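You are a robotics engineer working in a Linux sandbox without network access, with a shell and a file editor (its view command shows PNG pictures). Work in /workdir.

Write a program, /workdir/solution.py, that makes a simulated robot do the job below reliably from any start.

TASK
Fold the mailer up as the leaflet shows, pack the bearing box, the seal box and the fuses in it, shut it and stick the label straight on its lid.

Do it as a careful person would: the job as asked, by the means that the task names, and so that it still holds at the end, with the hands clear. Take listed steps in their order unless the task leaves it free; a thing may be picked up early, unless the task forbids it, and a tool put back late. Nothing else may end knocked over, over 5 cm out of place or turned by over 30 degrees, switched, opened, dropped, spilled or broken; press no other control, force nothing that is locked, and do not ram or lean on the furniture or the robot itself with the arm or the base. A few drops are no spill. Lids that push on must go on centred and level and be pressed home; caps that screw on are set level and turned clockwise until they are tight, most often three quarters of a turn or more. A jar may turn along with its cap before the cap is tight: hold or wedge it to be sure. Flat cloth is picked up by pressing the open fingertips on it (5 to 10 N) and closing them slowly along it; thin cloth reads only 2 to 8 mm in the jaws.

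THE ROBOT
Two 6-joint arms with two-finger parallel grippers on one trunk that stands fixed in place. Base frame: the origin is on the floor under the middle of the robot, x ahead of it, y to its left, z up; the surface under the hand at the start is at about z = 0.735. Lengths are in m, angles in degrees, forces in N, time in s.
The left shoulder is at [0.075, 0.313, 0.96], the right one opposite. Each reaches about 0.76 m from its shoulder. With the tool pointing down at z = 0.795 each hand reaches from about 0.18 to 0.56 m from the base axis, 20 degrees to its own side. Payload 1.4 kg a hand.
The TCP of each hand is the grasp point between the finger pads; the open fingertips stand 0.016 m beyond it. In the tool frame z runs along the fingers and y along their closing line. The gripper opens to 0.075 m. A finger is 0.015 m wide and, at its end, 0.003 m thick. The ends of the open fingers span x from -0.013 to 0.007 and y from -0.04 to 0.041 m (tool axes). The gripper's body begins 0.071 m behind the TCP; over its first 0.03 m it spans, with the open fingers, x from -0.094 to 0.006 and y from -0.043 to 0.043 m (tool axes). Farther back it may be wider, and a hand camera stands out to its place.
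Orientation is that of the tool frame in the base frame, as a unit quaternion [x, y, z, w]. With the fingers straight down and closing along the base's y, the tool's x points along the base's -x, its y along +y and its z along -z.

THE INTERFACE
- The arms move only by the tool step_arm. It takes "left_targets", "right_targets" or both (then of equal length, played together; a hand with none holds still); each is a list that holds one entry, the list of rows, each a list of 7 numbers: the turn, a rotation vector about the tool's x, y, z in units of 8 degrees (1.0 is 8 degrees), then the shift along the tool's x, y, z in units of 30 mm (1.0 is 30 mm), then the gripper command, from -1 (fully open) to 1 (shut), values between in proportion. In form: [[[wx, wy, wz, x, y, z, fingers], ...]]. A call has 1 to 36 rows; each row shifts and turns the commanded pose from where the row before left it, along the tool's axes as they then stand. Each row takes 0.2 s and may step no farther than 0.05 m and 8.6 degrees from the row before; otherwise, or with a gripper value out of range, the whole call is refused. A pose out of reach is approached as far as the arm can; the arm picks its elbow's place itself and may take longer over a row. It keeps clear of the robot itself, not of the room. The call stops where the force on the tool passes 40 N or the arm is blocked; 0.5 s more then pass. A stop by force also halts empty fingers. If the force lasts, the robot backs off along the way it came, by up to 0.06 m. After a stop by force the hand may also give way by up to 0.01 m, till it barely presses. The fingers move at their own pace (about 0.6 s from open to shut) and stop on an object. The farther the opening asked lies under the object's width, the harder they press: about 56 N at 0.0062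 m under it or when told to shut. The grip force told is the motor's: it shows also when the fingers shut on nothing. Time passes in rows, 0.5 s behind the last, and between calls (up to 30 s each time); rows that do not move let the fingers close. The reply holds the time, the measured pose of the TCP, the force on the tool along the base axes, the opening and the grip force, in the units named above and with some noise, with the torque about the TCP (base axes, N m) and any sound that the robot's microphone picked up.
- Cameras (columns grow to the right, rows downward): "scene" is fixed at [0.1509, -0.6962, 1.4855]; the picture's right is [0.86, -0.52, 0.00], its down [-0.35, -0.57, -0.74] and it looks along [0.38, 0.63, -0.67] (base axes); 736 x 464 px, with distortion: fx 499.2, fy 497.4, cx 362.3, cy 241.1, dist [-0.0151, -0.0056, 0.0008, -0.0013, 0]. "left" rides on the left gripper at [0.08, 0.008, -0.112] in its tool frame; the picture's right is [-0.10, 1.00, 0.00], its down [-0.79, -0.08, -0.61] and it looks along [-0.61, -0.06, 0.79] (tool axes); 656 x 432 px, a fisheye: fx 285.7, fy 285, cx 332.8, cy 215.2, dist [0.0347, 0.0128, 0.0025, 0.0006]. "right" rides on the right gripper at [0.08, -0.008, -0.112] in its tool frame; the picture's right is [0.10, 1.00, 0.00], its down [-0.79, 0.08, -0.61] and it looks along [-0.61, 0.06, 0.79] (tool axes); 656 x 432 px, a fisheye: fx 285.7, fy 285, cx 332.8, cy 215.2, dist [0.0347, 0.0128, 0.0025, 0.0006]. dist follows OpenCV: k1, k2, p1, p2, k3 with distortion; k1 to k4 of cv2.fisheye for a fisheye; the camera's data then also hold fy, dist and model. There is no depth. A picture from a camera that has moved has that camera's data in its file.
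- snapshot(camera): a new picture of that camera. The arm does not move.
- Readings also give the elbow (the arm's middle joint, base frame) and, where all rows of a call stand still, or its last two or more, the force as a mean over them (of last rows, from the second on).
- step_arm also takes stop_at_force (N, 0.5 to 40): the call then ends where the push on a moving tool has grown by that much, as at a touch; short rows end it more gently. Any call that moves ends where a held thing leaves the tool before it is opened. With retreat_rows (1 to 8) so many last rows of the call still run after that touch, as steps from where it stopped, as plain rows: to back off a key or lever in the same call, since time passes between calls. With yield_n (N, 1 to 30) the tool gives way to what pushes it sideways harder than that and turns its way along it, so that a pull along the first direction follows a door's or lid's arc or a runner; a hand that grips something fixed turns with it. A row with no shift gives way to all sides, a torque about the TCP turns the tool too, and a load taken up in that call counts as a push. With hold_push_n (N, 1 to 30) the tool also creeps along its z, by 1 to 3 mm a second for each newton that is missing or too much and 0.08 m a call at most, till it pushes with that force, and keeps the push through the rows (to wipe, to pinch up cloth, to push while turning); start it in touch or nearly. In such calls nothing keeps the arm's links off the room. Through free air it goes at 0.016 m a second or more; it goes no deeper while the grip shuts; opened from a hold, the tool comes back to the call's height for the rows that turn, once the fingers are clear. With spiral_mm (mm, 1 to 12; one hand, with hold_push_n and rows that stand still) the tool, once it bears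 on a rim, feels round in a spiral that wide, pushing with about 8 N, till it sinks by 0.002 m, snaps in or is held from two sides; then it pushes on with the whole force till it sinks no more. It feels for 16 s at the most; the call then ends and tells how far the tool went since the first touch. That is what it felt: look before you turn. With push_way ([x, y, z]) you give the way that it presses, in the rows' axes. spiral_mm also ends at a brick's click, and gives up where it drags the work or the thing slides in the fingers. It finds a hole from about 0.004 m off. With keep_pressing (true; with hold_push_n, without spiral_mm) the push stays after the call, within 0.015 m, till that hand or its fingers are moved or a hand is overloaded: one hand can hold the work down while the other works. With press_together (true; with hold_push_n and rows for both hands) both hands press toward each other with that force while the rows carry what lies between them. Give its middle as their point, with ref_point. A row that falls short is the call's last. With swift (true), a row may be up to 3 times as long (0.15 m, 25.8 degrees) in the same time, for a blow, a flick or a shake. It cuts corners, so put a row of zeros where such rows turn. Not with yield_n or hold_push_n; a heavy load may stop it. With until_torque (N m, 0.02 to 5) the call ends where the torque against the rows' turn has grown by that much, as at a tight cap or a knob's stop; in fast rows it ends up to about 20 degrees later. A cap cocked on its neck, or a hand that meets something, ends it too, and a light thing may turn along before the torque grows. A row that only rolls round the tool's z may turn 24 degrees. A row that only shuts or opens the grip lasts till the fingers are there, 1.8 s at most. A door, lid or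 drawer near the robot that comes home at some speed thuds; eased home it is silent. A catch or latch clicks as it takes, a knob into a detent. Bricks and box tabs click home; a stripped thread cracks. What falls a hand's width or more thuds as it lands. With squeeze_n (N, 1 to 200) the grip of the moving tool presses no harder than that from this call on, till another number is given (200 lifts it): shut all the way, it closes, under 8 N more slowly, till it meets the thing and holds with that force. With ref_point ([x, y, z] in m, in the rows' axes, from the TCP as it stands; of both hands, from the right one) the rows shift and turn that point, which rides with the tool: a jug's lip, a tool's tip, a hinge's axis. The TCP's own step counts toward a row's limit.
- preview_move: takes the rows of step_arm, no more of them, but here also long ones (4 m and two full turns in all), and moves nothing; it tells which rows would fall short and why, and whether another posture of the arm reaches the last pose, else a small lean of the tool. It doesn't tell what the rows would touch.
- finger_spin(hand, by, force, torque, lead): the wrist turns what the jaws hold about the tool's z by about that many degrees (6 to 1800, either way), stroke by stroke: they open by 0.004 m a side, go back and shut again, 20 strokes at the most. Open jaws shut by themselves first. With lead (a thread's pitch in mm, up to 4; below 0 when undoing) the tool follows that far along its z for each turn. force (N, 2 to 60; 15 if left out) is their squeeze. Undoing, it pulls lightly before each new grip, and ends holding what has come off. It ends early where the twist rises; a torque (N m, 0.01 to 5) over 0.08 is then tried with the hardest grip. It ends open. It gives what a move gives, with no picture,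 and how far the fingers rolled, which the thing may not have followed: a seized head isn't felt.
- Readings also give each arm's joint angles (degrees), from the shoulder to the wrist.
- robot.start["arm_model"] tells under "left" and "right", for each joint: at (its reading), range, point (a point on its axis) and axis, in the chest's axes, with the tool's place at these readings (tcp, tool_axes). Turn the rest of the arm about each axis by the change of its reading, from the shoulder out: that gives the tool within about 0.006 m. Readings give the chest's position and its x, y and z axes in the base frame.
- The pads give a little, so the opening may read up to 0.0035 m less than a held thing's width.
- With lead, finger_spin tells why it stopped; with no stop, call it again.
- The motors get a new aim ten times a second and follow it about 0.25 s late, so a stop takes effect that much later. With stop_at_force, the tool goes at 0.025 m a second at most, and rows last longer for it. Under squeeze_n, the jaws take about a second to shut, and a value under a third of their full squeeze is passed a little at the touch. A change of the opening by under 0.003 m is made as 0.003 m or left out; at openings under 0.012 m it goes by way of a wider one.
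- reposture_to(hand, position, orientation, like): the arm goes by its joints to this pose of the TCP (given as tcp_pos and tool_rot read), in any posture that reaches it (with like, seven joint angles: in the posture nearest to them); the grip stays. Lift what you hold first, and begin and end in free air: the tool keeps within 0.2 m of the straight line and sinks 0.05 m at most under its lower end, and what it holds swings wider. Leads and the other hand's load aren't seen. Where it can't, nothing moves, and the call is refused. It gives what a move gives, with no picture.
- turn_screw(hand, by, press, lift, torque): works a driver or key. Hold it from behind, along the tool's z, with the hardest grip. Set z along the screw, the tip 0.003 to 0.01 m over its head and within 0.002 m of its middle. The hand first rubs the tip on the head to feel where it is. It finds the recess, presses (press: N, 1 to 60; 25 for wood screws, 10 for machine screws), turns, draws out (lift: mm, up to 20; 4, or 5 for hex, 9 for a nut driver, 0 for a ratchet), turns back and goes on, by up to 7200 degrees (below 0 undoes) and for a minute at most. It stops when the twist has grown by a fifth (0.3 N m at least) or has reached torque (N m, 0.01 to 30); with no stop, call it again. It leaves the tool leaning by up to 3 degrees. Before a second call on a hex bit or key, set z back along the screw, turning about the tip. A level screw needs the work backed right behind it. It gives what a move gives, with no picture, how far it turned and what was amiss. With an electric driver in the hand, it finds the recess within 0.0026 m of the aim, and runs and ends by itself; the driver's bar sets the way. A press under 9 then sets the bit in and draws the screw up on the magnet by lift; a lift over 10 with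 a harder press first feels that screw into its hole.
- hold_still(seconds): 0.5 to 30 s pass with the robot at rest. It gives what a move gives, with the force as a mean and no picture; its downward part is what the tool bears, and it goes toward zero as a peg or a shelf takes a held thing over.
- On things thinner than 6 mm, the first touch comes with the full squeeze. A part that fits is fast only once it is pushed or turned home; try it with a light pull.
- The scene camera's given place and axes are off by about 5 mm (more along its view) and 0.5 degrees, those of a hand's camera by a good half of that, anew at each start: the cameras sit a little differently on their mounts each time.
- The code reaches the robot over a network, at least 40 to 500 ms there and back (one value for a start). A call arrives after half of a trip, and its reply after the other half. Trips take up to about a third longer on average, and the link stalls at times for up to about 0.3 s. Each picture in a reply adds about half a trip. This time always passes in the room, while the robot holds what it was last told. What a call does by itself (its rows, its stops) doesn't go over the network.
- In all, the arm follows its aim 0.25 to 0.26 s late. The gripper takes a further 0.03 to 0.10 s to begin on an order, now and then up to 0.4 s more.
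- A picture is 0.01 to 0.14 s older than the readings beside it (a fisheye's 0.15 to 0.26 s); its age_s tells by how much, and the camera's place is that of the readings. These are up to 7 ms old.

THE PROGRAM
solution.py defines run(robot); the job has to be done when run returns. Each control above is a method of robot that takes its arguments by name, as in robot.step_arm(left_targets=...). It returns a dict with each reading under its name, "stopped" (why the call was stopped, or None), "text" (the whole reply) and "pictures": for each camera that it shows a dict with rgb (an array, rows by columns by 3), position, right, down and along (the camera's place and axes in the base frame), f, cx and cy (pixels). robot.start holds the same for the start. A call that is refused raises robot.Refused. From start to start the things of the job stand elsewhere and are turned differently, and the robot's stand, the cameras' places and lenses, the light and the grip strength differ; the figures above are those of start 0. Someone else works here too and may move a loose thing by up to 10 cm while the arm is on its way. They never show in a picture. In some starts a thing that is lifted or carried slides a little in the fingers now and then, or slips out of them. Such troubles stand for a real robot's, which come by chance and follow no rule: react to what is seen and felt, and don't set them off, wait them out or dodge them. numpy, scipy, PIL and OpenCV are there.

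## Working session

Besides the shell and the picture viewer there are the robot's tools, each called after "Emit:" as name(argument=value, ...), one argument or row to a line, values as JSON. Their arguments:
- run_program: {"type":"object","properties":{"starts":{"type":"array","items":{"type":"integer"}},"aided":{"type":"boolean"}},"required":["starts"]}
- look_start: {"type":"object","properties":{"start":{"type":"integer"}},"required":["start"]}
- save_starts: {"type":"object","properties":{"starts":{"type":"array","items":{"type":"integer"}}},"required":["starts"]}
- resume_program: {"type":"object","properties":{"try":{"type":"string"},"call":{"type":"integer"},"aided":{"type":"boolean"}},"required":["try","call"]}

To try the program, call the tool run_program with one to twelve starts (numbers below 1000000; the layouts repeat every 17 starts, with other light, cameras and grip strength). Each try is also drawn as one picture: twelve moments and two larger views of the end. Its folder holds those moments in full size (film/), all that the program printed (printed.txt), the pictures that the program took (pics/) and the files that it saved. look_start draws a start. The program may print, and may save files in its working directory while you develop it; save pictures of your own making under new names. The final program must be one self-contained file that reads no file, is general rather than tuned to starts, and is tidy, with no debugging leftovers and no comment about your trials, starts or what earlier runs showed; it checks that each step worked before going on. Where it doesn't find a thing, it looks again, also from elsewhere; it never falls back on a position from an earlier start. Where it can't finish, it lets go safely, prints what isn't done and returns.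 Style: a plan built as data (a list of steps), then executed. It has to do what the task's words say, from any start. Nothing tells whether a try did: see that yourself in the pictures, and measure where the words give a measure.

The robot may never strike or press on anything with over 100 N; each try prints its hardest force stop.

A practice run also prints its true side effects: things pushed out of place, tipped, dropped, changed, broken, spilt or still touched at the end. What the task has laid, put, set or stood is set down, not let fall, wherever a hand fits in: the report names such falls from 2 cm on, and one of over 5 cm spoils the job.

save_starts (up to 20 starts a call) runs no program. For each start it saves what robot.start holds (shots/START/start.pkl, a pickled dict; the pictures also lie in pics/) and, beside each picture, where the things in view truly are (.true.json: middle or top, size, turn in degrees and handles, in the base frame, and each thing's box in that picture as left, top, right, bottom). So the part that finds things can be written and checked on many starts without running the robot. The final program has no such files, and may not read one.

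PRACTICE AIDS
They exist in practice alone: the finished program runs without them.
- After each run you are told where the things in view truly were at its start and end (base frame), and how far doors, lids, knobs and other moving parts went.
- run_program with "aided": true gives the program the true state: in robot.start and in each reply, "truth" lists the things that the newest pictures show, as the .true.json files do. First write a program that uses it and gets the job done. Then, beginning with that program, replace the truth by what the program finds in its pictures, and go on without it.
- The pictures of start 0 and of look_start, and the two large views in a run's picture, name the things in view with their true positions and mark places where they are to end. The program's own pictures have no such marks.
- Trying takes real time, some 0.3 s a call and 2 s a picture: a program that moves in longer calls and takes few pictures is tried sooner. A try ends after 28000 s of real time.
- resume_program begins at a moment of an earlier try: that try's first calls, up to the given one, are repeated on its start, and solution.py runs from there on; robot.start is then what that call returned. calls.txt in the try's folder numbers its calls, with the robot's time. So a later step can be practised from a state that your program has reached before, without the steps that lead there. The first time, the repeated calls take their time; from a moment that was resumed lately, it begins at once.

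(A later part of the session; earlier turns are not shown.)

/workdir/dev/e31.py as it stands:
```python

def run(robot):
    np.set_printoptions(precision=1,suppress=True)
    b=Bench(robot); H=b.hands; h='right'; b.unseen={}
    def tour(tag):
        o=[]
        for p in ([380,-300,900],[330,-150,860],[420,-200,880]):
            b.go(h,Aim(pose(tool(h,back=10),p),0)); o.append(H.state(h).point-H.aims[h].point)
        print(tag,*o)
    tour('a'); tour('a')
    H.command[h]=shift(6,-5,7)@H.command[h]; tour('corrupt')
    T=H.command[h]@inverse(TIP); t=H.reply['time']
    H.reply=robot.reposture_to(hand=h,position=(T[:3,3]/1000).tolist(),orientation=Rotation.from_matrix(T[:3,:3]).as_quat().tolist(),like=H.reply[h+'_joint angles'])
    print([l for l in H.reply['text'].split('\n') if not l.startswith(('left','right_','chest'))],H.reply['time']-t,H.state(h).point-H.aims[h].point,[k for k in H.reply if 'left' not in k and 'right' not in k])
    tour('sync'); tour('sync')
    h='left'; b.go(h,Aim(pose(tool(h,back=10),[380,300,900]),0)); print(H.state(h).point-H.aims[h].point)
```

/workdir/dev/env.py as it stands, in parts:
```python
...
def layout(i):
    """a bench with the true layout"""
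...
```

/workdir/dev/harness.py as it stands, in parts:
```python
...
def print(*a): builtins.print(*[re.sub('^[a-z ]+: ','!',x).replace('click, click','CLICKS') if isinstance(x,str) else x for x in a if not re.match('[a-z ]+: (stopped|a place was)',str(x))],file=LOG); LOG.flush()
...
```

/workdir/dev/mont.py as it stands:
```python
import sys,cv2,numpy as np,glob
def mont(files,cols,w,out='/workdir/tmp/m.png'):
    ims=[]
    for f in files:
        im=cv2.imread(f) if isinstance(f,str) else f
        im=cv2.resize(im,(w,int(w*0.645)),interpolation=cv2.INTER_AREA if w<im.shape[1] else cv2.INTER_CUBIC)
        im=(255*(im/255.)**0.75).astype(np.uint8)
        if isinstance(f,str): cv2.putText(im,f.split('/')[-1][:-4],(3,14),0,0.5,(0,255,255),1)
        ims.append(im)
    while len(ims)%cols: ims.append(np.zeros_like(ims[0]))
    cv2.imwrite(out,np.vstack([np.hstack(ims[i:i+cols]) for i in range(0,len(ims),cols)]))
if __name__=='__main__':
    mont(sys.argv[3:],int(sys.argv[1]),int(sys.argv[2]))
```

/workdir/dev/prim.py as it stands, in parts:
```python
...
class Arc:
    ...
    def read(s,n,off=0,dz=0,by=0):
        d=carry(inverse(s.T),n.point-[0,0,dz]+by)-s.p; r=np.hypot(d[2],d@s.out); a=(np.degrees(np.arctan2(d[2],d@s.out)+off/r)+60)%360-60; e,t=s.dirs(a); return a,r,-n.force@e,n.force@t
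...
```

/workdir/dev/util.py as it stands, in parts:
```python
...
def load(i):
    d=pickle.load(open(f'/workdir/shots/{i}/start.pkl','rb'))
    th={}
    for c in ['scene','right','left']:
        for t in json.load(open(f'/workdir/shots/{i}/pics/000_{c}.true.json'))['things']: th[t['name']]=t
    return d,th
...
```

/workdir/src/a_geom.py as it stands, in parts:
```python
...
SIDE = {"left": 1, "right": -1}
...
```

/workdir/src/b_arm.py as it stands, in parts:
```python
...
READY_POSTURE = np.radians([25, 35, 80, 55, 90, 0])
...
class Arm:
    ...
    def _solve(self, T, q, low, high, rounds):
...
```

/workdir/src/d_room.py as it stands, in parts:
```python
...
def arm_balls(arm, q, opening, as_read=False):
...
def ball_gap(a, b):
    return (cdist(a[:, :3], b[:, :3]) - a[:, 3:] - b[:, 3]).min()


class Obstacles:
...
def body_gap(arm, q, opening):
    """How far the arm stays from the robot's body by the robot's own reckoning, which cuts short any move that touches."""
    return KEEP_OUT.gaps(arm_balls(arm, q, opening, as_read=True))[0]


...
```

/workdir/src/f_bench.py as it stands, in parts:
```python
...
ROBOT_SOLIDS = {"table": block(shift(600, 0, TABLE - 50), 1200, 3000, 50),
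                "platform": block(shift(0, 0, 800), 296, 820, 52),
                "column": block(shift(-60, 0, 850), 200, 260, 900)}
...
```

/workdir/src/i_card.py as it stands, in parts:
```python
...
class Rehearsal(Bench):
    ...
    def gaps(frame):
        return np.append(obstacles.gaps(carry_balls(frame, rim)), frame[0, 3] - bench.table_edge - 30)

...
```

```bash
cd /workdir && cat src/j_pack.py; cat dev/harness.py; cat mk.py
```

```text
# ---------------------------------------------------------------- packing

# Where each item goes with its long side across the box, and how the hand must lean to fit between wall and lid.
Berth = namedtuple("Berth", "u v back out")
BERTHS = {"bearing box": Berth(4, 37, 42, -9), "seal box": Berth(23, -27, 48, 3), "fuses": Berth(-21, -33, 27, 6)}
Hold = namedtuple("Hold", "hand pose width lean")


def best_hold(bench, item, lean, deviations, turns):
    """The easiest hold on an item at about this lean, or None."""
    obstacles, rated = Obstacles(bench.solids(item.name)), []
    for hand, turn, deviation in product(HANDS, turns, deviations):
        R = tool(hand, back=lean + deviation)
        hold = Hold(hand, pose(rot_z(turn)) @ pose(R, [7 * R[0, 2], 0, 3 + tip_drop(R)]), item.size[turn % 180 == 0], lean + deviation)
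        aim = Aim(item.frame @ hold.pose, FULL_OPENING)
        rating = min(bench.ease(hand, aim, obstacles), bench.ease(hand, aim.drawn_back(25).moved(30 * UP), obstacles), 9)
        if rating > 1:
            rated.append((rating - 0.4 * abs(deviation) - 0.5 * (hand == "right"), hold))
    return max(rated, key=lambda pair: pair[0], default=(0, None))[1]


def pick_up(bench, item, hold):
    hand, hands = hold.hand, bench.hands
    bench.go(hand, Aim(item.frame @ hold.pose, FULL_OPENING).drawn_back(25).moved(30 * UP))
    aim = Aim(see_closely(bench, hand, item).frame @ hold.pose, FULL_OPENING)
    bench.lead(hand, aim.drawn_back(15).moved(18 * UP), aim, aim)
    bench.lead(hand, aim.opened(hold.width - 10), *[aim.opened(0)] * 3, pace=8, squeeze=30)
    if abs(hands.opening(hand) - hold.width) > 6:
        raise Trouble(f"the {item.name} does not sit in the jaws")
    radius = min(item.size) / 2
    corners = np.array(list(product((-1, 1), repeat=3))) * (np.divide(item.size, 2) - 0.6 * radius) + item.size[2] / 2 * UP
    hands.arms[hand].load = np.column_stack([carry(inverse(hold.pose), corners), np.full(8, radius)])
    del bench.pieces[item.name]
    bench.lead(hand, aim.opened(0).moved(15 * UP), aim.opened(0).drawn_back(15).moved(30 * UP))


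def set_down(bench, item, hold, R, point, entry):
    """Lowers an item from the entry to a point of its support, with the hand turned as R, and lets go of it there."""
    hand, turn = hold.hand, R @ hold.pose[:3, :3].T
    centre = pose(turn, point + np.abs(turn[2]) @ item.size / 2 * UP)
    aim = Aim(centre @ shift(0, 0, -item.size[2] / 2) @ hold.pose, 0)
    bench.go(hand, aim.moved(entry))
    weight = bench.hands.state(hand).force
    if abs(bench.hands.opening(hand) - hold.width) > 6:
        raise Trouble(f"the {item.name} has slipped out")
    bench.hands.arms[hand].load = NO_BALLS
    bench.pieces[item.name] = item.placed(pose(rot_z(heading(centre)), point))
    bench.lead(hand, aim.moved(entry).pushing(weight), aim.moved(0.4 * entry * [0.6, 0.6, 1]).pushing(weight), aim.pushing(weight), aim)
    opened = aim.opened(min(hold.width + 7, FULL_OPENING))
    bench.lead(hand, aim.opened(hold.width - 8), pace=60)
    bench.lead(hand, *[opened] * 3, opened.moved(0.4 * entry * [0.6, 0.2, 1]), opened.moved(entry))


def bring_nearer(bench, item):
    """Moves an item that cannot be taken as its berth needs to a free place where it can."""
    hold = best_hold(bench, item, 30, range(-30, 27, 4), (0, 90, 180, 270))
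    if not hold:
        raise Trouble(f"no hand can take the {item.name}")
    obstacles, side = Obstacles(bench.solids(item.name, "table")), SIDE[hold.hand]
    places = np.array([(x, side * y, TABLE, 55) for x in range(430, 520, 20) for y in range(140, 460, 20)])
    place = max(places, key=lambda ball: min(obstacles.gaps(ball[None]).min(), 20) - 0.02 * np.hypot(ball[0] - 470, abs(ball[1]) - 280))
    pick_up(bench, item, hold)
    set_down(bench, item, hold, tool(hold.hand, back=min(hold.lean, 44)), place[:3], 40 * UP)


def berth_in(frame, name):
    """How the hand is turned at an item's berth, the middle of the berth, and the step from there to its entry."""
    u, v, back, out = BERTHS[name]
    return frame[:3, :3] @ rot_x(-out) @ rot_y(-back) @ DOWN, carry(frame, [u, v, CARD]), frame[:3, :3] @ [-11 - 0.4 * u, -0.3 * v, 72]


def reach_berth(bench, name):
    R, point, entry = berth_in(bench.mailer.frame, name)
    bench.lead("left", Aim(pose(R, point + entry + [-10, 0, 25]), 60), Aim(pose(R, point + 10 * UP), 60))


def pack(bench, name):
    item = find_item(bench, name)
    hold = best_hold(bench, item, BERTHS[name].back, (0, -5, 5, -10, 10), (90, 270) if item.size[0] > item.size[1] else (0, 90, 180, 270))
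    if not hold:
        return bring_nearer(bench, item)
    pick_up(bench, item, hold)
    bench.glance("scene", OTHER[hold.hand])
    set_down(bench, item, hold, *berth_in(bench.mailer.frame, name))


def is_packed(bench, name):
    u, v, _ = carry(inverse(bench.mailer.frame), find_item(bench, name).frame[:3, 3])
    if abs(u) < 42 and abs(v) < 70:
        del bench.pieces[name]
    return name not in bench.pieces


# ---------------------------------------------------------------- labelling

LABEL_PLACE = shift(-1, -20, 60)


def label_lean(bench):
    """How the right hand is turned to the label so that it reaches it well."""
    obstacles, frame = Obstacles(ROBOT_SOLIDS), bench.pieces["label"].frame

    def rating(lean):
        aim = aim_in(frame, tool("right", -90, *lean), [-28, 0, 3], 30)
        return (min(9, *(bench.ease("right", a, obstacles) for a in (aim, aim.drawn_back(30), aim.moved(80 * UP))))
                - 0.15 * np.hypot(0.5 * (lean[0] - 15), lean[1] - 50))

    return tool("right", -90, *max(product(range(0, 31, 5), range(38, 58, 2)), key=rating))


def peel_label(bench):
    """Takes the label by its free end and peels it off upward."""
    def at(x, z, opening=0):
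        return aim_in(bench.pieces["label"].frame, bench.label_lean, [x, 0, z], opening)

    bench.go("right", at(-28, 3, 30).drawn_back(30))
    bench.pieces["label"] = see_closely(bench, "right", bench.pieces["label"])
    bench.lead("right", at(-28, 3, 30).drawn_back(22), at(-28, 2, 30), pace=4)
    bench.lead("right", *[at(-27, 7)] * 4, at(-21, 23), at(-14, 45), at(-14, 80), pace=3, squeeze=200)


def lay_label(bench):
    """Lays the label on the lid, where the other hand holds it while the jaws come off its glue."""
    def at(x, z, opening=0):
        return aim_in(bench.mailer.frame @ LABEL_PLACE, bench.label_lean, [x, 0, z], opening)

    bench.go("right", at(-12, 85))
    bench.glance("scene", *HANDS)
    bench.lead("right", at(-12, 70), at(-12, 44), at(-21, 23), at(-26, 10), pace=3)
    hold_down(bench, "left", carry(LABEL_PLACE, [13, 0, 1]), 15, out=45)
    bench.lead("right", *[at(-26, 12, 16)] * 5, at(-75, 12, 16), at(-70, 50, 24), pace=3)
    lift_off(bench, "left")


def stick_label(bench):
    peel_label(bench)
    lay_label(bench)


def smooth_label(bench):
    frame, R, way = bench.mailer.frame @ LABEL_PLACE, tool("right", back=5), []
    for x in (-8, -20, -33, 5, 19, 33):
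        spot = aim_in(frame, R, [x, 0, 0], 26)
        way += [spot.moved(20 * UP), spot, *[spot.pushing(-9 * UP)] * 2, spot, spot.moved(20 * UP)]
    arrive(bench, "right", way[0])
    bench.lead("right", *way)


def is_labelled(bench):
    place = bench.mailer.frame @ LABEL_PLACE
    fit = spot_piece(bench.pictures, Piece(place, "label"), 50, 30)
    return fit.share > 0.6 and abs(heading(inverse(place) @ fit.thing.frame)) < 6


# ======== dev harness (never part of the final file)
import pickle, time, traceback, builtins, base64
np.set_printoptions(precision=1,suppress=True,linewidth=200)
LOG=open('log.txt','w'); REC=dict(states={},pics=[],looks=[],calls=[])
def print(*a): builtins.print(*[re.sub('^[a-z ]+: ','!',x).replace('click, click','CLICKS') if isinstance(x,str) else x for x in a if not re.match('[a-z ]+: (stopped|a place was)',str(x))],file=LOG); LOG.flush()
def brief(l):
    for a,b in (('; the commanded.*',''),(' hand out of reach, approached as far as the arm can.*?\\(',' OOR('),("the arm would meet the robot's ",''),('stopped in row ','STOP r'),('the force on the tool passed its limit at ',''),(' \\(the readings are.*',''),('the arm was | hand| \\(hand on something outside\\)',''),('short by ','')): l=re.sub(a,b,l)
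    return l[:70]
def short(n): return ''.join(w[0] for w in n.split())
def iv(v): return ','.join('%.0f'%(x+0.001) for x in v).replace('-0,','0,')
class Spy:
    def __init__(s,robot): s.robot=robot; s.start=robot.start; s.Refused=robot.Refused; s.calls=0; s.th={}; s.seen={}; s.note(robot.start); s.time=0
    def note(s,r):
        for t in r.get('truth',[]): s.th[t['name']]=t; s.seen[t['name']]=s.calls
    def fresh(s,n=0): return {k:t for k,t in s.th.items() if s.seen[k]>=s.calls-n}
    def __getattr__(s,name):
        def call(**kw):
            s.calls+=1; r=getattr(s.robot,name)(**kw); s.note(r)
            if name!='snapshot':
                s.time=r.get('time',0)
                for l in r['text'].split('\n'):
                    if not l.startswith(('time','left_','right_','chest','left joints','right joints','left force','right force','stops so far')): print(f' >>[{s.calls}]',brief(l))
            return r
        return call
def true_frame(t,a=90): return getattr(B,'off',np.eye(4))@pose(rot_z(t['yaw']+a),1000*np.array(t['centre']))
def versus(b,n,tol=4):
    th=b.robot.fresh(n); o=''
    if 'mailer' in th:
        D=inverse(b.mailer.frame)@true_frame(th['mailer']); e=[*D[:2,3],heading(D)]
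        if max(abs(e[0]),abs(e[1]),2*abs(e[2]))>tol*0.9 or th['mailer']['tilt']>1: o+=f" M{iv(e)}"+f" t{th['mailer']['tilt']}"*(th['mailer']['tilt']>1)
    return o+''.join(f" {short(k[7:])}={t['now']:.0f}({b.mailer.folds[k[7:]]:.0f})" for k,t in th.items() if 'now' in t and k[7:] in CREASES and abs(t['now']-b.mailer.folds[k[7:]])>tol+3)
def plain(t): return type(t).__name__,{k:v for k,v in vars(t).items() if k!='panels'}
def state_of(b): return dict(errors={h:a.errors for h,a in b.hands.arms.items()},mailer=plain(b.mailer),pieces={n:plain(p) for n,p in b.pieces.items()},call=b.robot.calls,
    hands={k:getattr(b.hands,k).copy() for k in ('command','angles','heading')},aims={h:tuple(a) for h,a in b.hands.aims.items()},
    rest={k:v for k,v in vars(b).items() if k not in ('robot','hands','mailer','pieces','pictures','chance','sightings')})
def restore(b,S):
    mk=lambda p:globals()[p[0]](**p[1]); b.robot.calls=S['call']
    for h in HANDS: b.hands.arms[h].errors=S['errors'][h]; b.hands.take_readings(h)
    b.mailer=mk(S['mailer']); b.pieces={n:mk(p) for n,p in S['pieces'].items()}; vars(b).update(S['rest'])
def wrap(name,after,owner=None):
    f=getattr(owner,name) if owner else globals()[name]
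    def g(*a,**k):
        before=state_of(B) if name in LOOKS else None
        try: r=f(*a,**k)
        except Trouble as e: r=e
        if before: REC['looks'].append(dict(before,name=name,args=[x for x in a[1:] if isinstance(x,(str,dict,list))],end=B.robot.calls,truth=B.robot.fresh(B.robot.calls-before['call']-1)))
        after(r,*a,**k)
        if isinstance(r,Trouble): raise r
        return r
    setattr(owner,name,g) if owner else globals().update({name:g})
LOOKS=('inspect','glance','find_item','see_closely','is_labelled')
def said(tag,n):
    def after(r,*a,**k):
        o=versus(B,n)
        if o or isinstance(r,Trouble): print(f'  {tag}[{B.robot.calls}]{o}')
    return after
def piece_vs(p):
    t=B.robot.th.get(p.name)
    if not t: return ' ?'
    D=inverse(p.frame)@true_frame(t,0); e=[*D[:2,3],D[2,3]-p.size[2]/2,(heading(D)+45)%90-45]
    return f' {short(p.name)}:{iv(e)}'+f" t{t['tilt']}"*(t['tilt']>3) if max(map(abs,e))>2.5 or t['tilt']>3 else ''
def saw(r,*a,**k):
    o=' FAIL' if isinstance(r,Trouble) else piece_vs(r)
    if o: print(f'  saw[{B.robot.calls}]{o}')
def played(r,H,tracks,**k):
    M=inverse(B.mailer.frame); o=f'    [{B.robot.calls}]'
    for h in tracks:
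        n=H.state(h); o+=f" {h[0]}{iv(carry(M,n.point))} d{iv(M[:3,:3]@(n.point-H.aims[h].point))} F{iv(M[:3,:3]@n.force)} w{n.opening:.1f}"+f" R{(R:=np.linalg.norm(H.reply[h+'_ft_force'])):.0f}"*int(R>24)
    th=B.robot.fresh(); f=[x.name for x in traceback.extract_stack() if x.name not in ('g','played','move','lead','swing','braced')][-1]
    print(o,f+versus(B,0))
def hook():
    wrap('inspect',said('insp',2)); wrap('glance',said('glance',0),Bench); wrap('find_item',saw); wrap('see_closely',saw); wrap('play',played,Hands)
    wrap('develop',lambda p,b,shot:REC['pics'].append(dict(call=b.robot.calls,name=shot.name,camera=p.camera,angles=shot.angles,mount=shot.mount,balls=np.float32(np.vstack([arm_balls(b.hands.arms[h],b.hands.link_angles(h),b.hands.opening(h)) for h in HANDS])))))
def where(b,n):
    t=b.robot.th.get(n); m=b.robot.th.get('mailer')
    if not t or not m: return ''
    D=inverse(true_frame(m))@true_frame(t); return f" {short(n)}@{iv([*D[:3,3],(heading(D)+90)%180-90])} t{t['tilt']}"
def run(robot):
    global B; B=b=Bench(Spy(robot)); hook(); k=first=globals().get('FIRST',0)
    try:
        if 'STATE' in globals(): restore(b,pickle.loads(base64.b64decode(STATE)))
        else:
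            calibrate(b); o=versus(b,99,1); tm=b.robot.th.get('mailer'); tm=tm and on_table(true_frame(tm))
            if tm is not None: b.off=b.mailer.frame@inverse(tm)
            survey(b); z=[a.errors[17] for a in b.hands.arms.values()]; feel_table(b); o+=' dz'+iv(np.subtract([a.errors[17] for a in b.hands.arms.values()],z)); print(f'# survey[{b.robot.calls}]{o} edge {b.table_edge:.0f}'+''.join(piece_vs(p) for n,p in b.pieces.items() if n in (*ITEMS,'label')))
        for k,step in list(enumerate(PLAN))[first:globals().get('LAST',99)+1]:
            REC['states'][k]=state_of(b); print(f'-{k}')
            carry_out(b,step); th=b.robot.th
            print(f"#{k}[{b.robot.calls}] @{iv([*b.mailer.frame[:2,3],heading(b.mailer.frame)])}",*[f"{short(n)}={th.get('mailer '+n,{}).get('now',-99):.0f}" for n in step.folds],''.join(where(b,n) for n in (*ITEMS,'label') if n in step.name))
        k='all'
    except Trouble as e: print('# STOPPED',e)
    except Exception: print('# CRASH',traceback.format_exc()[-700:])
    REC['states']['end']=state_of(b); pickle.dump(REC,open('rec.pkl','wb')); builtins.print('reached',k,'cpu %.0f'%time.process_time())
# mk.py [final] [last=N] [run step]: builds solution.py (with harness unless final); prints the call to resume from
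import sys,glob,pickle,base64
A=sys.argv[1:]; s=''.join(open(f).read() for f in sorted(glob.glob('/workdir/src/*.py')))
if 'final' not in A:
    s+=open('/workdir/dev/harness.py').read()+''.join(f'\nLAST={a[5:]}' for a in A if a.startswith('last=')); A=[a for a in A if '=' not in a]
    if A:
        d=glob.glob(f'/workdir/runs/{A[0]}*')[0]; S=pickle.load(open(d+'/rec.pkl','rb'))['states'][int(A[1]) if len(A)<3 else A[2]]
        s+=f'\nFIRST={A[1]}\nSTATE={base64.b64encode(pickle.dumps(S))!r}\n'; print(d.split('/')[-1],S['call'])
open('/workdir/solution.py','w').write(s+'\n'*('final' not in sys.argv)); compile(s,'s','exec')
```

```bash
cd /workdir && ls runs | tail -5; for r in 069_start4 069_start9; do d=$(ls -d runs/$r*); ls $d | tr '\n' ' '; tail -3 $d/calls.txt | cut -c1-300; tail -4 $d/log.txt; done; cat dev/e30.py | head -40; cat lga lg lgs
```

```text
068_start8
069_start1
069_start3
069_start4
069_start9
calls.txt film film.png log.txt pics printed.txt rec.pkl solution.py 72 144.6 s step_arm
73 144.7 s snapshot
74 147.5 s step_arm
    [72] r-179,-197,174 d0,0,-1 F0,0,-0 w0.0 go
 >>[74] left OOR(row 6: body; 0.005 m and 1.0 degrees)
    [74] l64,273,190 d20,-27,19 F1,-1,-6 w0.0 go
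# STOPPED a place was out of reach
calls.txt film film.png log.txt pics printed.txt rec.pkl solution.py 52 102.3 s hold_still
53 102.6 s snapshot
54 107.1 s step_arm
    [51] r64,21,175 d-1,0,-1 F0,0,1 w0.0 go M9,6,0
 >>[54] right OOR(row 16: body; 0.008 m and 7.0 degrees)
    [54] r-40,-65,176 d17,-2,32 F5,6,-16 w0.0 go M9,6,0
# STOPPED a place was out of reach

import pickle
def run(robot):
    H=Hands(robot); rng=np.random.default_rng(1); out=[]
    def row(A,B):
        s=TIP@inverse(A)@B@inverse(TIP); return np.r_[np.degrees(rotvec(s[:3,:3]))/8,s[:3,3]/30,1].tolist()
    for h in HANDS:
        o=OTHER[h]; H.move(30,**{o:[Aim(pose(tool(o,back=5),[300,SIDE[o]*520,930]),0)],h:[Aim(pose(tool(h,back=15),[380,SIDE[h]*200,920]),0)]})
        for k in range(110):
            lean=rng.uniform([-60,-10,0],[110,55,55]); y=SIDE[h]*rng.uniform(-120,350); z=rng.uniform(690,840); R=tool(h,*lean)
            P=[H.command[h]]+[pose(R,[x,y,z]) for x in np.arange(470,190,-8)]
            try: r=robot.preview_move(**{h+'_targets':[[row(a,b) for a,b in zip(P,P[1:])]]})['text']
            except robot.Refused as e: r='REF '+str(e)
            out.append((h,lean,P,r))
    pickle.dump(out,open('prev.pkl','wb')); print(out[0][3][:600])
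#!/bin/bash
for d in /workdir/runs/$1*; do W=99999 /workdir/lg $(basename $d) | sed 's/\(#[0-9]*\)\[[0-9]*\] @[-0-9,]*/\1/g; s/glance/gl/g; /^$/d' | cut -c1-${W:-1300}; done
#!/bin/bash
# lg run [step]: summary of a run's log, or the full log of a step
f=$(ls -d /workdir/runs/$1*)/log.txt
if [ -z "$2" ]; then echo "== $(basename $(dirname $f))"; grep -v '^    \|^-' $f | tr '\n' ' ' | tr -s ' ' | cut -c1-${W:-3000}; echo; else sed -n "/^-$2\$/,/^#/p" $f | cut -c3-${W:-200}; fi
#!/bin/bash
# lgs run step [first last]: contact calls of a step, tersely
/workdir/lg $1 $2 | grep -v ' go\|pull_mailer\|^glance\|^insp.\{0,8\}$\|^$' | sed "s/ \(${DROP:-[lr][fb]e}\)=[-0-9]*([-0-9]*)//g; s/([-0-9]*)//g; s/ [a-z]*_[a-z_]*//; s/^ *//" | sed -n "${3:-1},${4:-40}p" | cut -c1-${W:-150}
```

```bash
cd /workdir && cat mk.sh dev/env.py; cat tmp/b3.py | head -30; sed -e 's/lean=rng.uniform(.*; R=tool/lean=rng.uniform([-70,-10,-25],[150,50,45]); y=SIDE[h]*rng.uniform(-50,480); z=rng.uniform(880,1080); R=tool/' -e 's/np.arange(470,190,-8)/np.arange(380,100,-8)/' dev/e30.py > dev/e31.py; sh mk.sh e31; tail -5 solution.py | cut -c1-200
```

```text
cd /workdir; cat src/*.py dev/lab2.py dev/prim.py dev/$1.py > solution.py
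import sys,pickle,glob,json
sys.path.insert(0,'/workdir/dev')
from util import load,loadpic,runpics
for f in sorted(glob.glob('/workdir/src/*.py')): exec(compile(open(f).read(),f,'exec'))
np.set_printoptions(precision=2,suppress=True,linewidth=180)
def truth(r): return {t['name']:t for t in r.get('truth',[])}
def readpose(l,h): return pose(Rotation.from_quat(l[h+'_tool_rot']).as_matrix(),1000*np.array(l[h+'_tcp_pos']))@TIP
from mont import mont
def draw(data,p,things,camera=None,crop=0):
    im=cv2.resize(data['rgb'][:,:,::-1],None,fx=2,fy=2,interpolation=cv2.INTER_CUBIC); camera=p.camera if camera is None else camera
    im[cv2.resize(p.clear,None,fx=2,fy=2)<0.5]//=2; allp=[]
    for t in things:
        e=visible_edges(t,camera[:3,3]); px=p.project(e.points,camera)*2+0.5; allp.append(px)
        for q,o in zip(px,e.outline): cv2.circle(im,tuple(np.int32(q.clip(-999,9999)*16)),20,(0,0,255) if o else (255,80,0),-1,cv2.LINE_AA,4)
    if crop:
        px=np.vstack(allp).clip(0,im.shape[1::-1]); c=(px.min(0)+px.max(0))/2; w=max(np.ptp(px[:,0]),np.ptp(px[:,1])/.645)*crop+20; im=cv2.getRectSubPix(im,(int(w),int(w*.645)),tuple(c))
    return im
LEAF=[(720,-125,-5),(655,-146,-13),(623,-61,16),(654,13,-4),(708,7,6),(780,7,0),(790,-157,1),(653,29,-18),(646,-99,1),(680,-147,2),(843,-45,-12),(763,-149,2),(694,-107,-12),(685,-88,6),(684,16,9),(655,-176,8),(740,-43,-14)]
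class Fake:
    Refused=Exception
    def __init__(s,i): s.start,s.th=load(i)
def layout(i):
    """a bench with the true layout"""
    b=Bench(Fake(i)); th=b.robot.th; c=lambda n:1000*np.array(th[n]['centre'][:2]); P=lambda n,z,a=0:pose(rot_z(th[n]['yaw']+a),[*c(n),z])
    b.mailer=Mailer(P('mailer',TABLE,90)); b.unseen={}; b.table_edge={5:275,6:275,11:275,10:330}.get(i,LEAF[i][0]-500)
    for n in ITEMS: b.pieces[n]=Piece(P(n,TABLE+9),n)
    d=c('fuses')-c('seal box'); b.pieces['board']=Piece(pose(rot_z(np.degrees(np.arctan2(d[1],d[0]))+90),[*c('seal box'),TABLE]),'board')
    b.pieces['label']=Piece(P('label',810,90),'label'); b.pieces['feeder']=Piece(P('label',TABLE,90)@shift(43,0,0),'feeder')
    b.pieces['leaflet']=Leaflet(pose(rot_z(LEAF[i][2]),[*LEAF[i][:2],TABLE]),'leaflet')
    b.label_lean=label_lean(b); return b
exec(open('/workdir/dev/env.py').read())
out=pickle.load(open('tmp/body.pkl','rb')); b=layout(0); S=pickle.load(open('runs/057_start0/rec.pkl','rb'))['states'][10]
for share in (0,1):
 for wr in (0,1):
  Bs=[]
  for h,q,T,_ in out:
    a=b.hands.arms[h]; a.errors=S['errors'][h]*np.r_[[wr]*6,[share]*12]; Bs.append(arm_balls(a,q,0))
  Bs=np.array(Bs)
  def f(p,full=0):
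    x,z0,z1,cx,cy,rc,rw,rk,rf,mx,mz=p; B=Bs.copy(); B[:,-14,3]=rc; B[:,-1,3]=rw; B[:,-3:-1,3]=rk; B[:,-4,3]=rf
    O=Obstacles({'p':block(shift(0,0,z0),2*x,820,z1-z0),'c':block(shift(0,0,z1),2*cx,2*cy,900),**{s:block(shift(75,313*s,z1),2*mx,2*mx,mz-z1) for s in (1,-1)}})
    g=O.gaps(B.reshape(-1,4),0).reshape(len(B),-1)
    return (g.min(1),g.argmin(1)-g.shape[1],B[np.arange(len(B)),g.argmin(1)]) if full else np.r_[g.min(1),(p-p0)/8]
  p0=np.array([150,790,865,30,60,25,40,40,40,45,960.]); r=least_squares(f,p0,loss='soft_l1',f_scale=3,diff_step=1e-3); g,k,P=f(r.x,1); print(share,wr,r.cost.round(),r.x.round(),np.percentile(g,[0,5,25,75,95,100]))
  if share==0 and wr==1:
    for i in np.argsort(-abs(g))[:10]: print('  ',out[i][0],g[i].round(),k[i],P[i].round())
            P=[H.command[h]]+[pose(R,[x,y,z]) for x in np.arange(380,100,-8)]
            try: r=robot.preview_move(**{h+'_targets':[[row(a,b) for a,b in zip(P,P[1:])]]})['text']
            except robot.Refused as e: r='REF '+str(e)
            out.append((h,lean,P,r))
    pickle.dump(out,open('prev.pkl','wb')); print(out[0][3][:600])
```

Emit:
run_program(
  starts=[0],
  aided=true,
)

```text
start 0: the program ran to its end; ended at 51 s after 222 calls; force stops 0; side effects: none; picture: runs/070_start0/film.png
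truly, at the start (base frame, m): mailer middle [0.364, -0.08, 0.736], turned -92.0 degrees; bearing box middle [0.63, 0.273, 0.753], turned 65.0 degrees; mailer inside top [0.368, -0.08, 0.738], turned -92.0 degrees; seal box middle [0.562, 0.324, 0.758], turned 54.0 degrees; fuses middle [0.493, 0.375, 0.755], turned 64.0 degrees; label middle [0.409, -0.417, 0.81], turned -79.0 degrees; mailer front wall middle [0.279, -0.077, 0.736], turned to 0.0 degrees (shut 90.0, open 0.0); mailer right front ear middle [0.276, -0.192, 0.736], turned to -0.0 degrees (shut 90.0, open 0.0); mailer right outer wall middle [0.36, -0.202, 0.736], turned to -0.0 degrees (shut 90.0, open 0.0); mailer right wall top middle [0.358, -0.235, 0.736], turned to 0.0 degrees (shut 90.0, open 0.0); mailer back wall middle [0.449, -0.083, 0.736], turned to -0.0 degrees (shut 90.0, open 0.0); mailer right inner wall middle [0.357, -0.267, 0.736], turned to 0.0 degrees (shut 90.0, open 0.0); mailer right back ear middle [0.444, -0.198, 0.736], turned to 0.0 degrees (shut 90.0, open 0.0); mailer left front ear middle [0.283, 0.038, 0.736], turned to -0.0 degrees (shut 90.0, open 0.0); mailer left outer wall middle [0.368, 0.042, 0.736], turned to -0.0 degrees (shut 90.0, open 0.0); mailer left wall top middle [0.369, 0.075, 0.736], turned to 0.0 degrees (shut 90.0, open 0.0)
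truly, at the end (base frame, m): mailer middle [0.364, -0.08, 0.736], turned -92.0 degrees; bearing box middle [0.63, 0.273, 0.753], turned 65.0 degrees; mailer inside top [0.368, -0.08, 0.738], turned -92.0 degrees; seal box middle [0.562, 0.324, 0.758], turned 54.0 degrees; fuses middle [0.493, 0.375, 0.755], turned 64.0 degrees; label middle [0.409, -0.417, 0.81], turned -79.0 degrees; mailer right outer wall middle [0.36, -0.202, 0.736], turned to -0.0 degrees (shut 90.0, open 0.0); mailer right wall top middle [0.358, -0.235, 0.736], turned to 0.0 degrees (shut 90.0, open 0.0); mailer right back ear middle [0.444, -0.198, 0.736], turned to 0.0 degrees (shut 90.0, open 0.0); mailer right inner wall middle [0.357, -0.267, 0.736], turned to 0.0 degrees (shut 90.0, open 0.0); mailer right front ear middle [0.276, -0.192, 0.736], turned to -0.0 degrees (shut 90.0, open 0.0); mailer back wall middle [0.449, -0.083, 0.736], turned to -0.0 degrees (shut 90.0, open 0.0); mailer front wall middle [0.279, -0.077, 0.736], turned to 0.0 degrees (shut 90.0, open 0.0); mailer right lid wing middle [0.531, -0.189, 0.736], turned to 0.0 degrees (shut 90.0, open 0.0); mailer lid middle [0.533, -0.086, 0.736], turned to -0.0 degrees (shut 90.0, open 0.0); label feeder middle [0.451, -0.409, 0.772], turned -79.0 degrees
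truly, parts that move: mailer front wall turns from 90 (shut) to 0 (open) degrees: 0 at the start, 0 to 0 on the way, 0 at the end; mailer right front ear turns from 90 (shut) to 0 (open) degrees: -0 at the start, -0 to -0 on the way, -0 at the end; mailer right outer wall turns from 90 (shut) to 0 (open) degrees: -0 at the start, -0 to -0 on the way, -0 at the end; mailer right wall top turns from 90 (shut) to 0 (open) degrees: 0 at the start, 0 to 0 on the way, 0 at the end; mailer back wall turns from 90 (shut) to 0 (open) degrees: -0 at the start, -0 to -0 on the way, -0 at the end; mailer right inner wall turns from 90 (shut) to 0 (open) degrees: 0 at the start, 0 to 0 on the way, 0 at the end; mailer right back ear turns from 90 (shut) to 0 (open) degrees: 0 at the start, 0 to 0 on the way, 0 at the end; mailer left front ear turns from 90 (shut) to 0 (open) degrees: -0 at the start, -0 to -0 on the way, -0 at the end
left hand would fall short: row 1, 2, 3, 4, 5, 6, 7, 8, 9, 10, 11, 12, 13, 14, 15, 16, 17, 18, 19, 20, 21, 22, 23, 24, 25, 26, 27, 28, 29, 30, 31, 32, 33, 34, 35 (row 1: joint 4 at its end (1 is at the shoulder); short by 0.081 m and 18.0 degrees; no clear posture reaches the last pose from here; it does with the tool turned by [29.0, 1.0, -9.0] degrees about the base axes)
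```

```bash
cd /workdir && export OMP_NUM_THREADS=1 OPENBLAS_NUM_THREADS=1 && cat > tmp/b4.py <<'E'
exec(open('/workdir/dev/env.py').read())
import collections
out=pickle.load(open('runs/070_start0/prev.pkl','rb')); b=layout(0); C=collections.Counter(); rows=[]
for h,lean,P,r in out:
    m=re.search(r'\(row (\d+): (.*?);',r); why=re.sub(r'\d','#',m[2]) if m else 'ok'; C[why,bool(m and m[1]=='1')]+=1
    if m and int(m[1])>1 and 'joint' not in why:
        a=b.hands.arms[h]; T=P[int(m[1])]; q,miss=a._solve(T,READY_POSTURE*[-SIDE[h],1,1,1,1,1],a.limits[:,0],a.limits[:,1],60)
        B=arm_balls(a,q,0,True); hand=np.vstack([B[:-12],B[-3:]]); up=B[-12:-8]; sh=np.array([[75,313*SIDE[h],z,0] for z in range(860,970,10)])
        d=cdist(hand[:,:3],sh[:,:3])-hand[:,3:]; i,j=np.unravel_index(d.argmin(),d.shape)
        col=Obstacles(ROBOT_SOLIDS).gaps(B)[2]
        rows.append((body_gap(a,q,0),h[0],why[-14:],'miss %.0f plat %.0f upper %.0f shoulder %.0f (ball %d z %d) col %.0f'%(miss,body_gap(a,q,0),ball_gap(hand,up),d.min(),i-len(hand),sh[j,2],col),np.degrees(q).round()))
print(C)
for r in sorted(rows,key=lambda r:r[0]):
    if r[0]>0: print(*r[1:])
E
python tmp/b4.py
```

```text
Counter({('joint # at its end (# is at the shoulder)', True): 72, ('ok', False): 68, ('joint # at its end (# is at the shoulder)', False): 45, ("the arm would meet the robot's body", False): 33, ('joint #, # at its end (# is at the shoulder)', False): 1, ("the arm can't take that pose from this posture", False): 1})
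l e robot's body miss 0 plat 23 upper 19 shoulder 23 (ball -5 z 960) col 104 [-16. -18. 145.  63.  51. -44.]
l e robot's body miss 0 plat 34 upper -1 shoulder 45 (ball -16 z 960) col 120 [ -1. -25. 144.  74.  99. -24.]
r e robot's body miss 0 plat 35 upper 19 shoulder 44 (ball -13 z 960) col 74 [-33. -24. 145.  79.  54. -74.]
l e robot's body miss 0 plat 44 upper -12 shoulder 72 (ball -13 z 950) col 119 [-23.   1. 142.  71.  53.   6.]
r e robot's body miss 0 plat 46 upper 30 shoulder 32 (ball -13 z 960) col 107 [  5. -57. 149.  70.  97. -53.]
l e robot's body miss 0 plat 47 upper 179 shoulder 281 (ball -1 z 960) col -77 [ 92.  -2. 126.  28. 127.  65.]
l e robot's body miss 0 plat 47 upper -2 shoulder 60 (ball -5 z 960) col -9 [ 86. -48. 151.  67. 118. -21.]
r e robot's body miss 0 plat 49 upper -0 shoulder 43 (ball -5 z 960) col -1 [ 80. -32. 146.  48. 122.  -8.]
l e robot's body miss 0 plat 49 upper 20 shoulder 48 (ball -16 z 960) col 74 [ 29. -39. 144.  75.  99. -34.]
l e robot's body miss 0 plat 50 upper -20 shoulder 57 (ball -5 z 960) col 73 [ 32. -29. 137.  66.  86. -11.]
l e robot's body miss 0 plat 50 upper 145 shoulder 249 (ball -5 z 960) col -63 [ 97.   9. 114.  47. 119. -47.]
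r e robot's body miss 0 plat 52 upper 31 shoulder 56 (ball -5 z 960) col 102 [-23. -16. 159.  21.  33.  21.]
r e robot's body miss 0 plat 58 upper 48 shoulder 154 (ball -5 z 960) col -76 [100.   1. 126.  66. 123. -20.]
r e robot's body miss 0 plat 59 upper 29 shoulder 51 (ball -16 z 960) col 57 [ -5. -49. 148.  71.  67.  37.]
l e robot's body miss 0 plat 59 upper 3 shoulder 29 (ball -5 z 960) col 89 [ 23. -30. 145.  49. 102. -10.]
l e robot's body miss 0 plat 59 upper 18 shoulder 35 (ball -5 z 960) col 85 [ 27. -31. 145.  44.  87. -12.]
r e robot's body miss 0 plat 63 upper 13 shoulder 49 (ball -5 z 960) col -50 [110. -44. 152.  39. 128. -13.]
r e robot's body miss 0 plat 68 upper -7 shoulder 52 (ball -5 z 960) col 102 [-29. -13. 135.  60.  61.  -9.]
r e robot's body miss 0 plat 69 upper 23 shoulder 24 (ball -5 z 960) col 66 [ 18. -42. 144.  67.  44. -52.]
r m this posture miss 0 plat 70 upper 69 shoulder 116 (ball -13 z 960) col 35 [101. -72. 132.  72. 120. -39.]
r e robot's body miss 0 plat 72 upper 44 shoulder 54 (ball -21 z 960) col 106 [   2.  -71.  156.   60.   87. -106.]
r e robot's body miss 0 plat 83 upper 45 shoulder 75 (ball -5 z 960) col 37 [ 61. -32. 144.  39. 123.  18.]
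l e robot's body miss 0 plat 84 upper 8 shoulder 33 (ball -5 z 960) col 50 [ 52. -59. 144.  49.  82. -14.]
l e robot's body miss 0 plat 86 upper 10 shoulder 29 (ball -5 z 960) col 72 [ 23. -57. 142.  55.  60. -25.]
l e robot's body miss 0 plat 88 upper -9 shoulder 49 (ball -5 z 960) col -36 [-53. -55. 147.  56.  61.  14.]
r e robot's body miss 0 plat 88 upper -13 shoulder 86 (ball -16 z 960) col 94 [ -4. -18. 134.  81.  58.   2.]
r e robot's body miss 0 plat 88 upper 10 shoulder 25 (ball -5 z 960) col 61 [ 20. -49. 141.  70.  48. -47.]
r e robot's body miss 0 plat 89 upper -5 shoulder 88 (ball -16 z 960) col -8 [-42. -54. 137.  74.  48.   1.]
r e robot's body miss 0 plat 90 upper 9 shoulder 57 (ball -5 z 960) col 111 [  1. -53. 140.  53.  88.  15.]
r e robot's body miss 0 plat 102 upper -10 shoulder 73 (ball -5 z 960) col 96 [-17. -24. 136.  65.  47.  -2.]
r e robot's body miss 0 plat 103 upper 133 shoulder 216 (ball -5 z 960) col -81 [101.  -5. 128.  20. 131. -42.]
l e robot's body miss 0 plat 110 upper 162 shoulder 246 (ball -5 z 960) col -92 [106. -24. 134.  19. 131. -73.]
r e robot's body miss 0 plat 113 upper 166 shoulder 249 (ball -32 z 960) col -65 [ 83. -18. 127.  37. 104. 114.]
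r e robot's body miss 0 plat 114 upper 68 shoulder 291 (ball -5 z 960) col -62 [ 96.  14.  68.  88. 119.  -5.]
```

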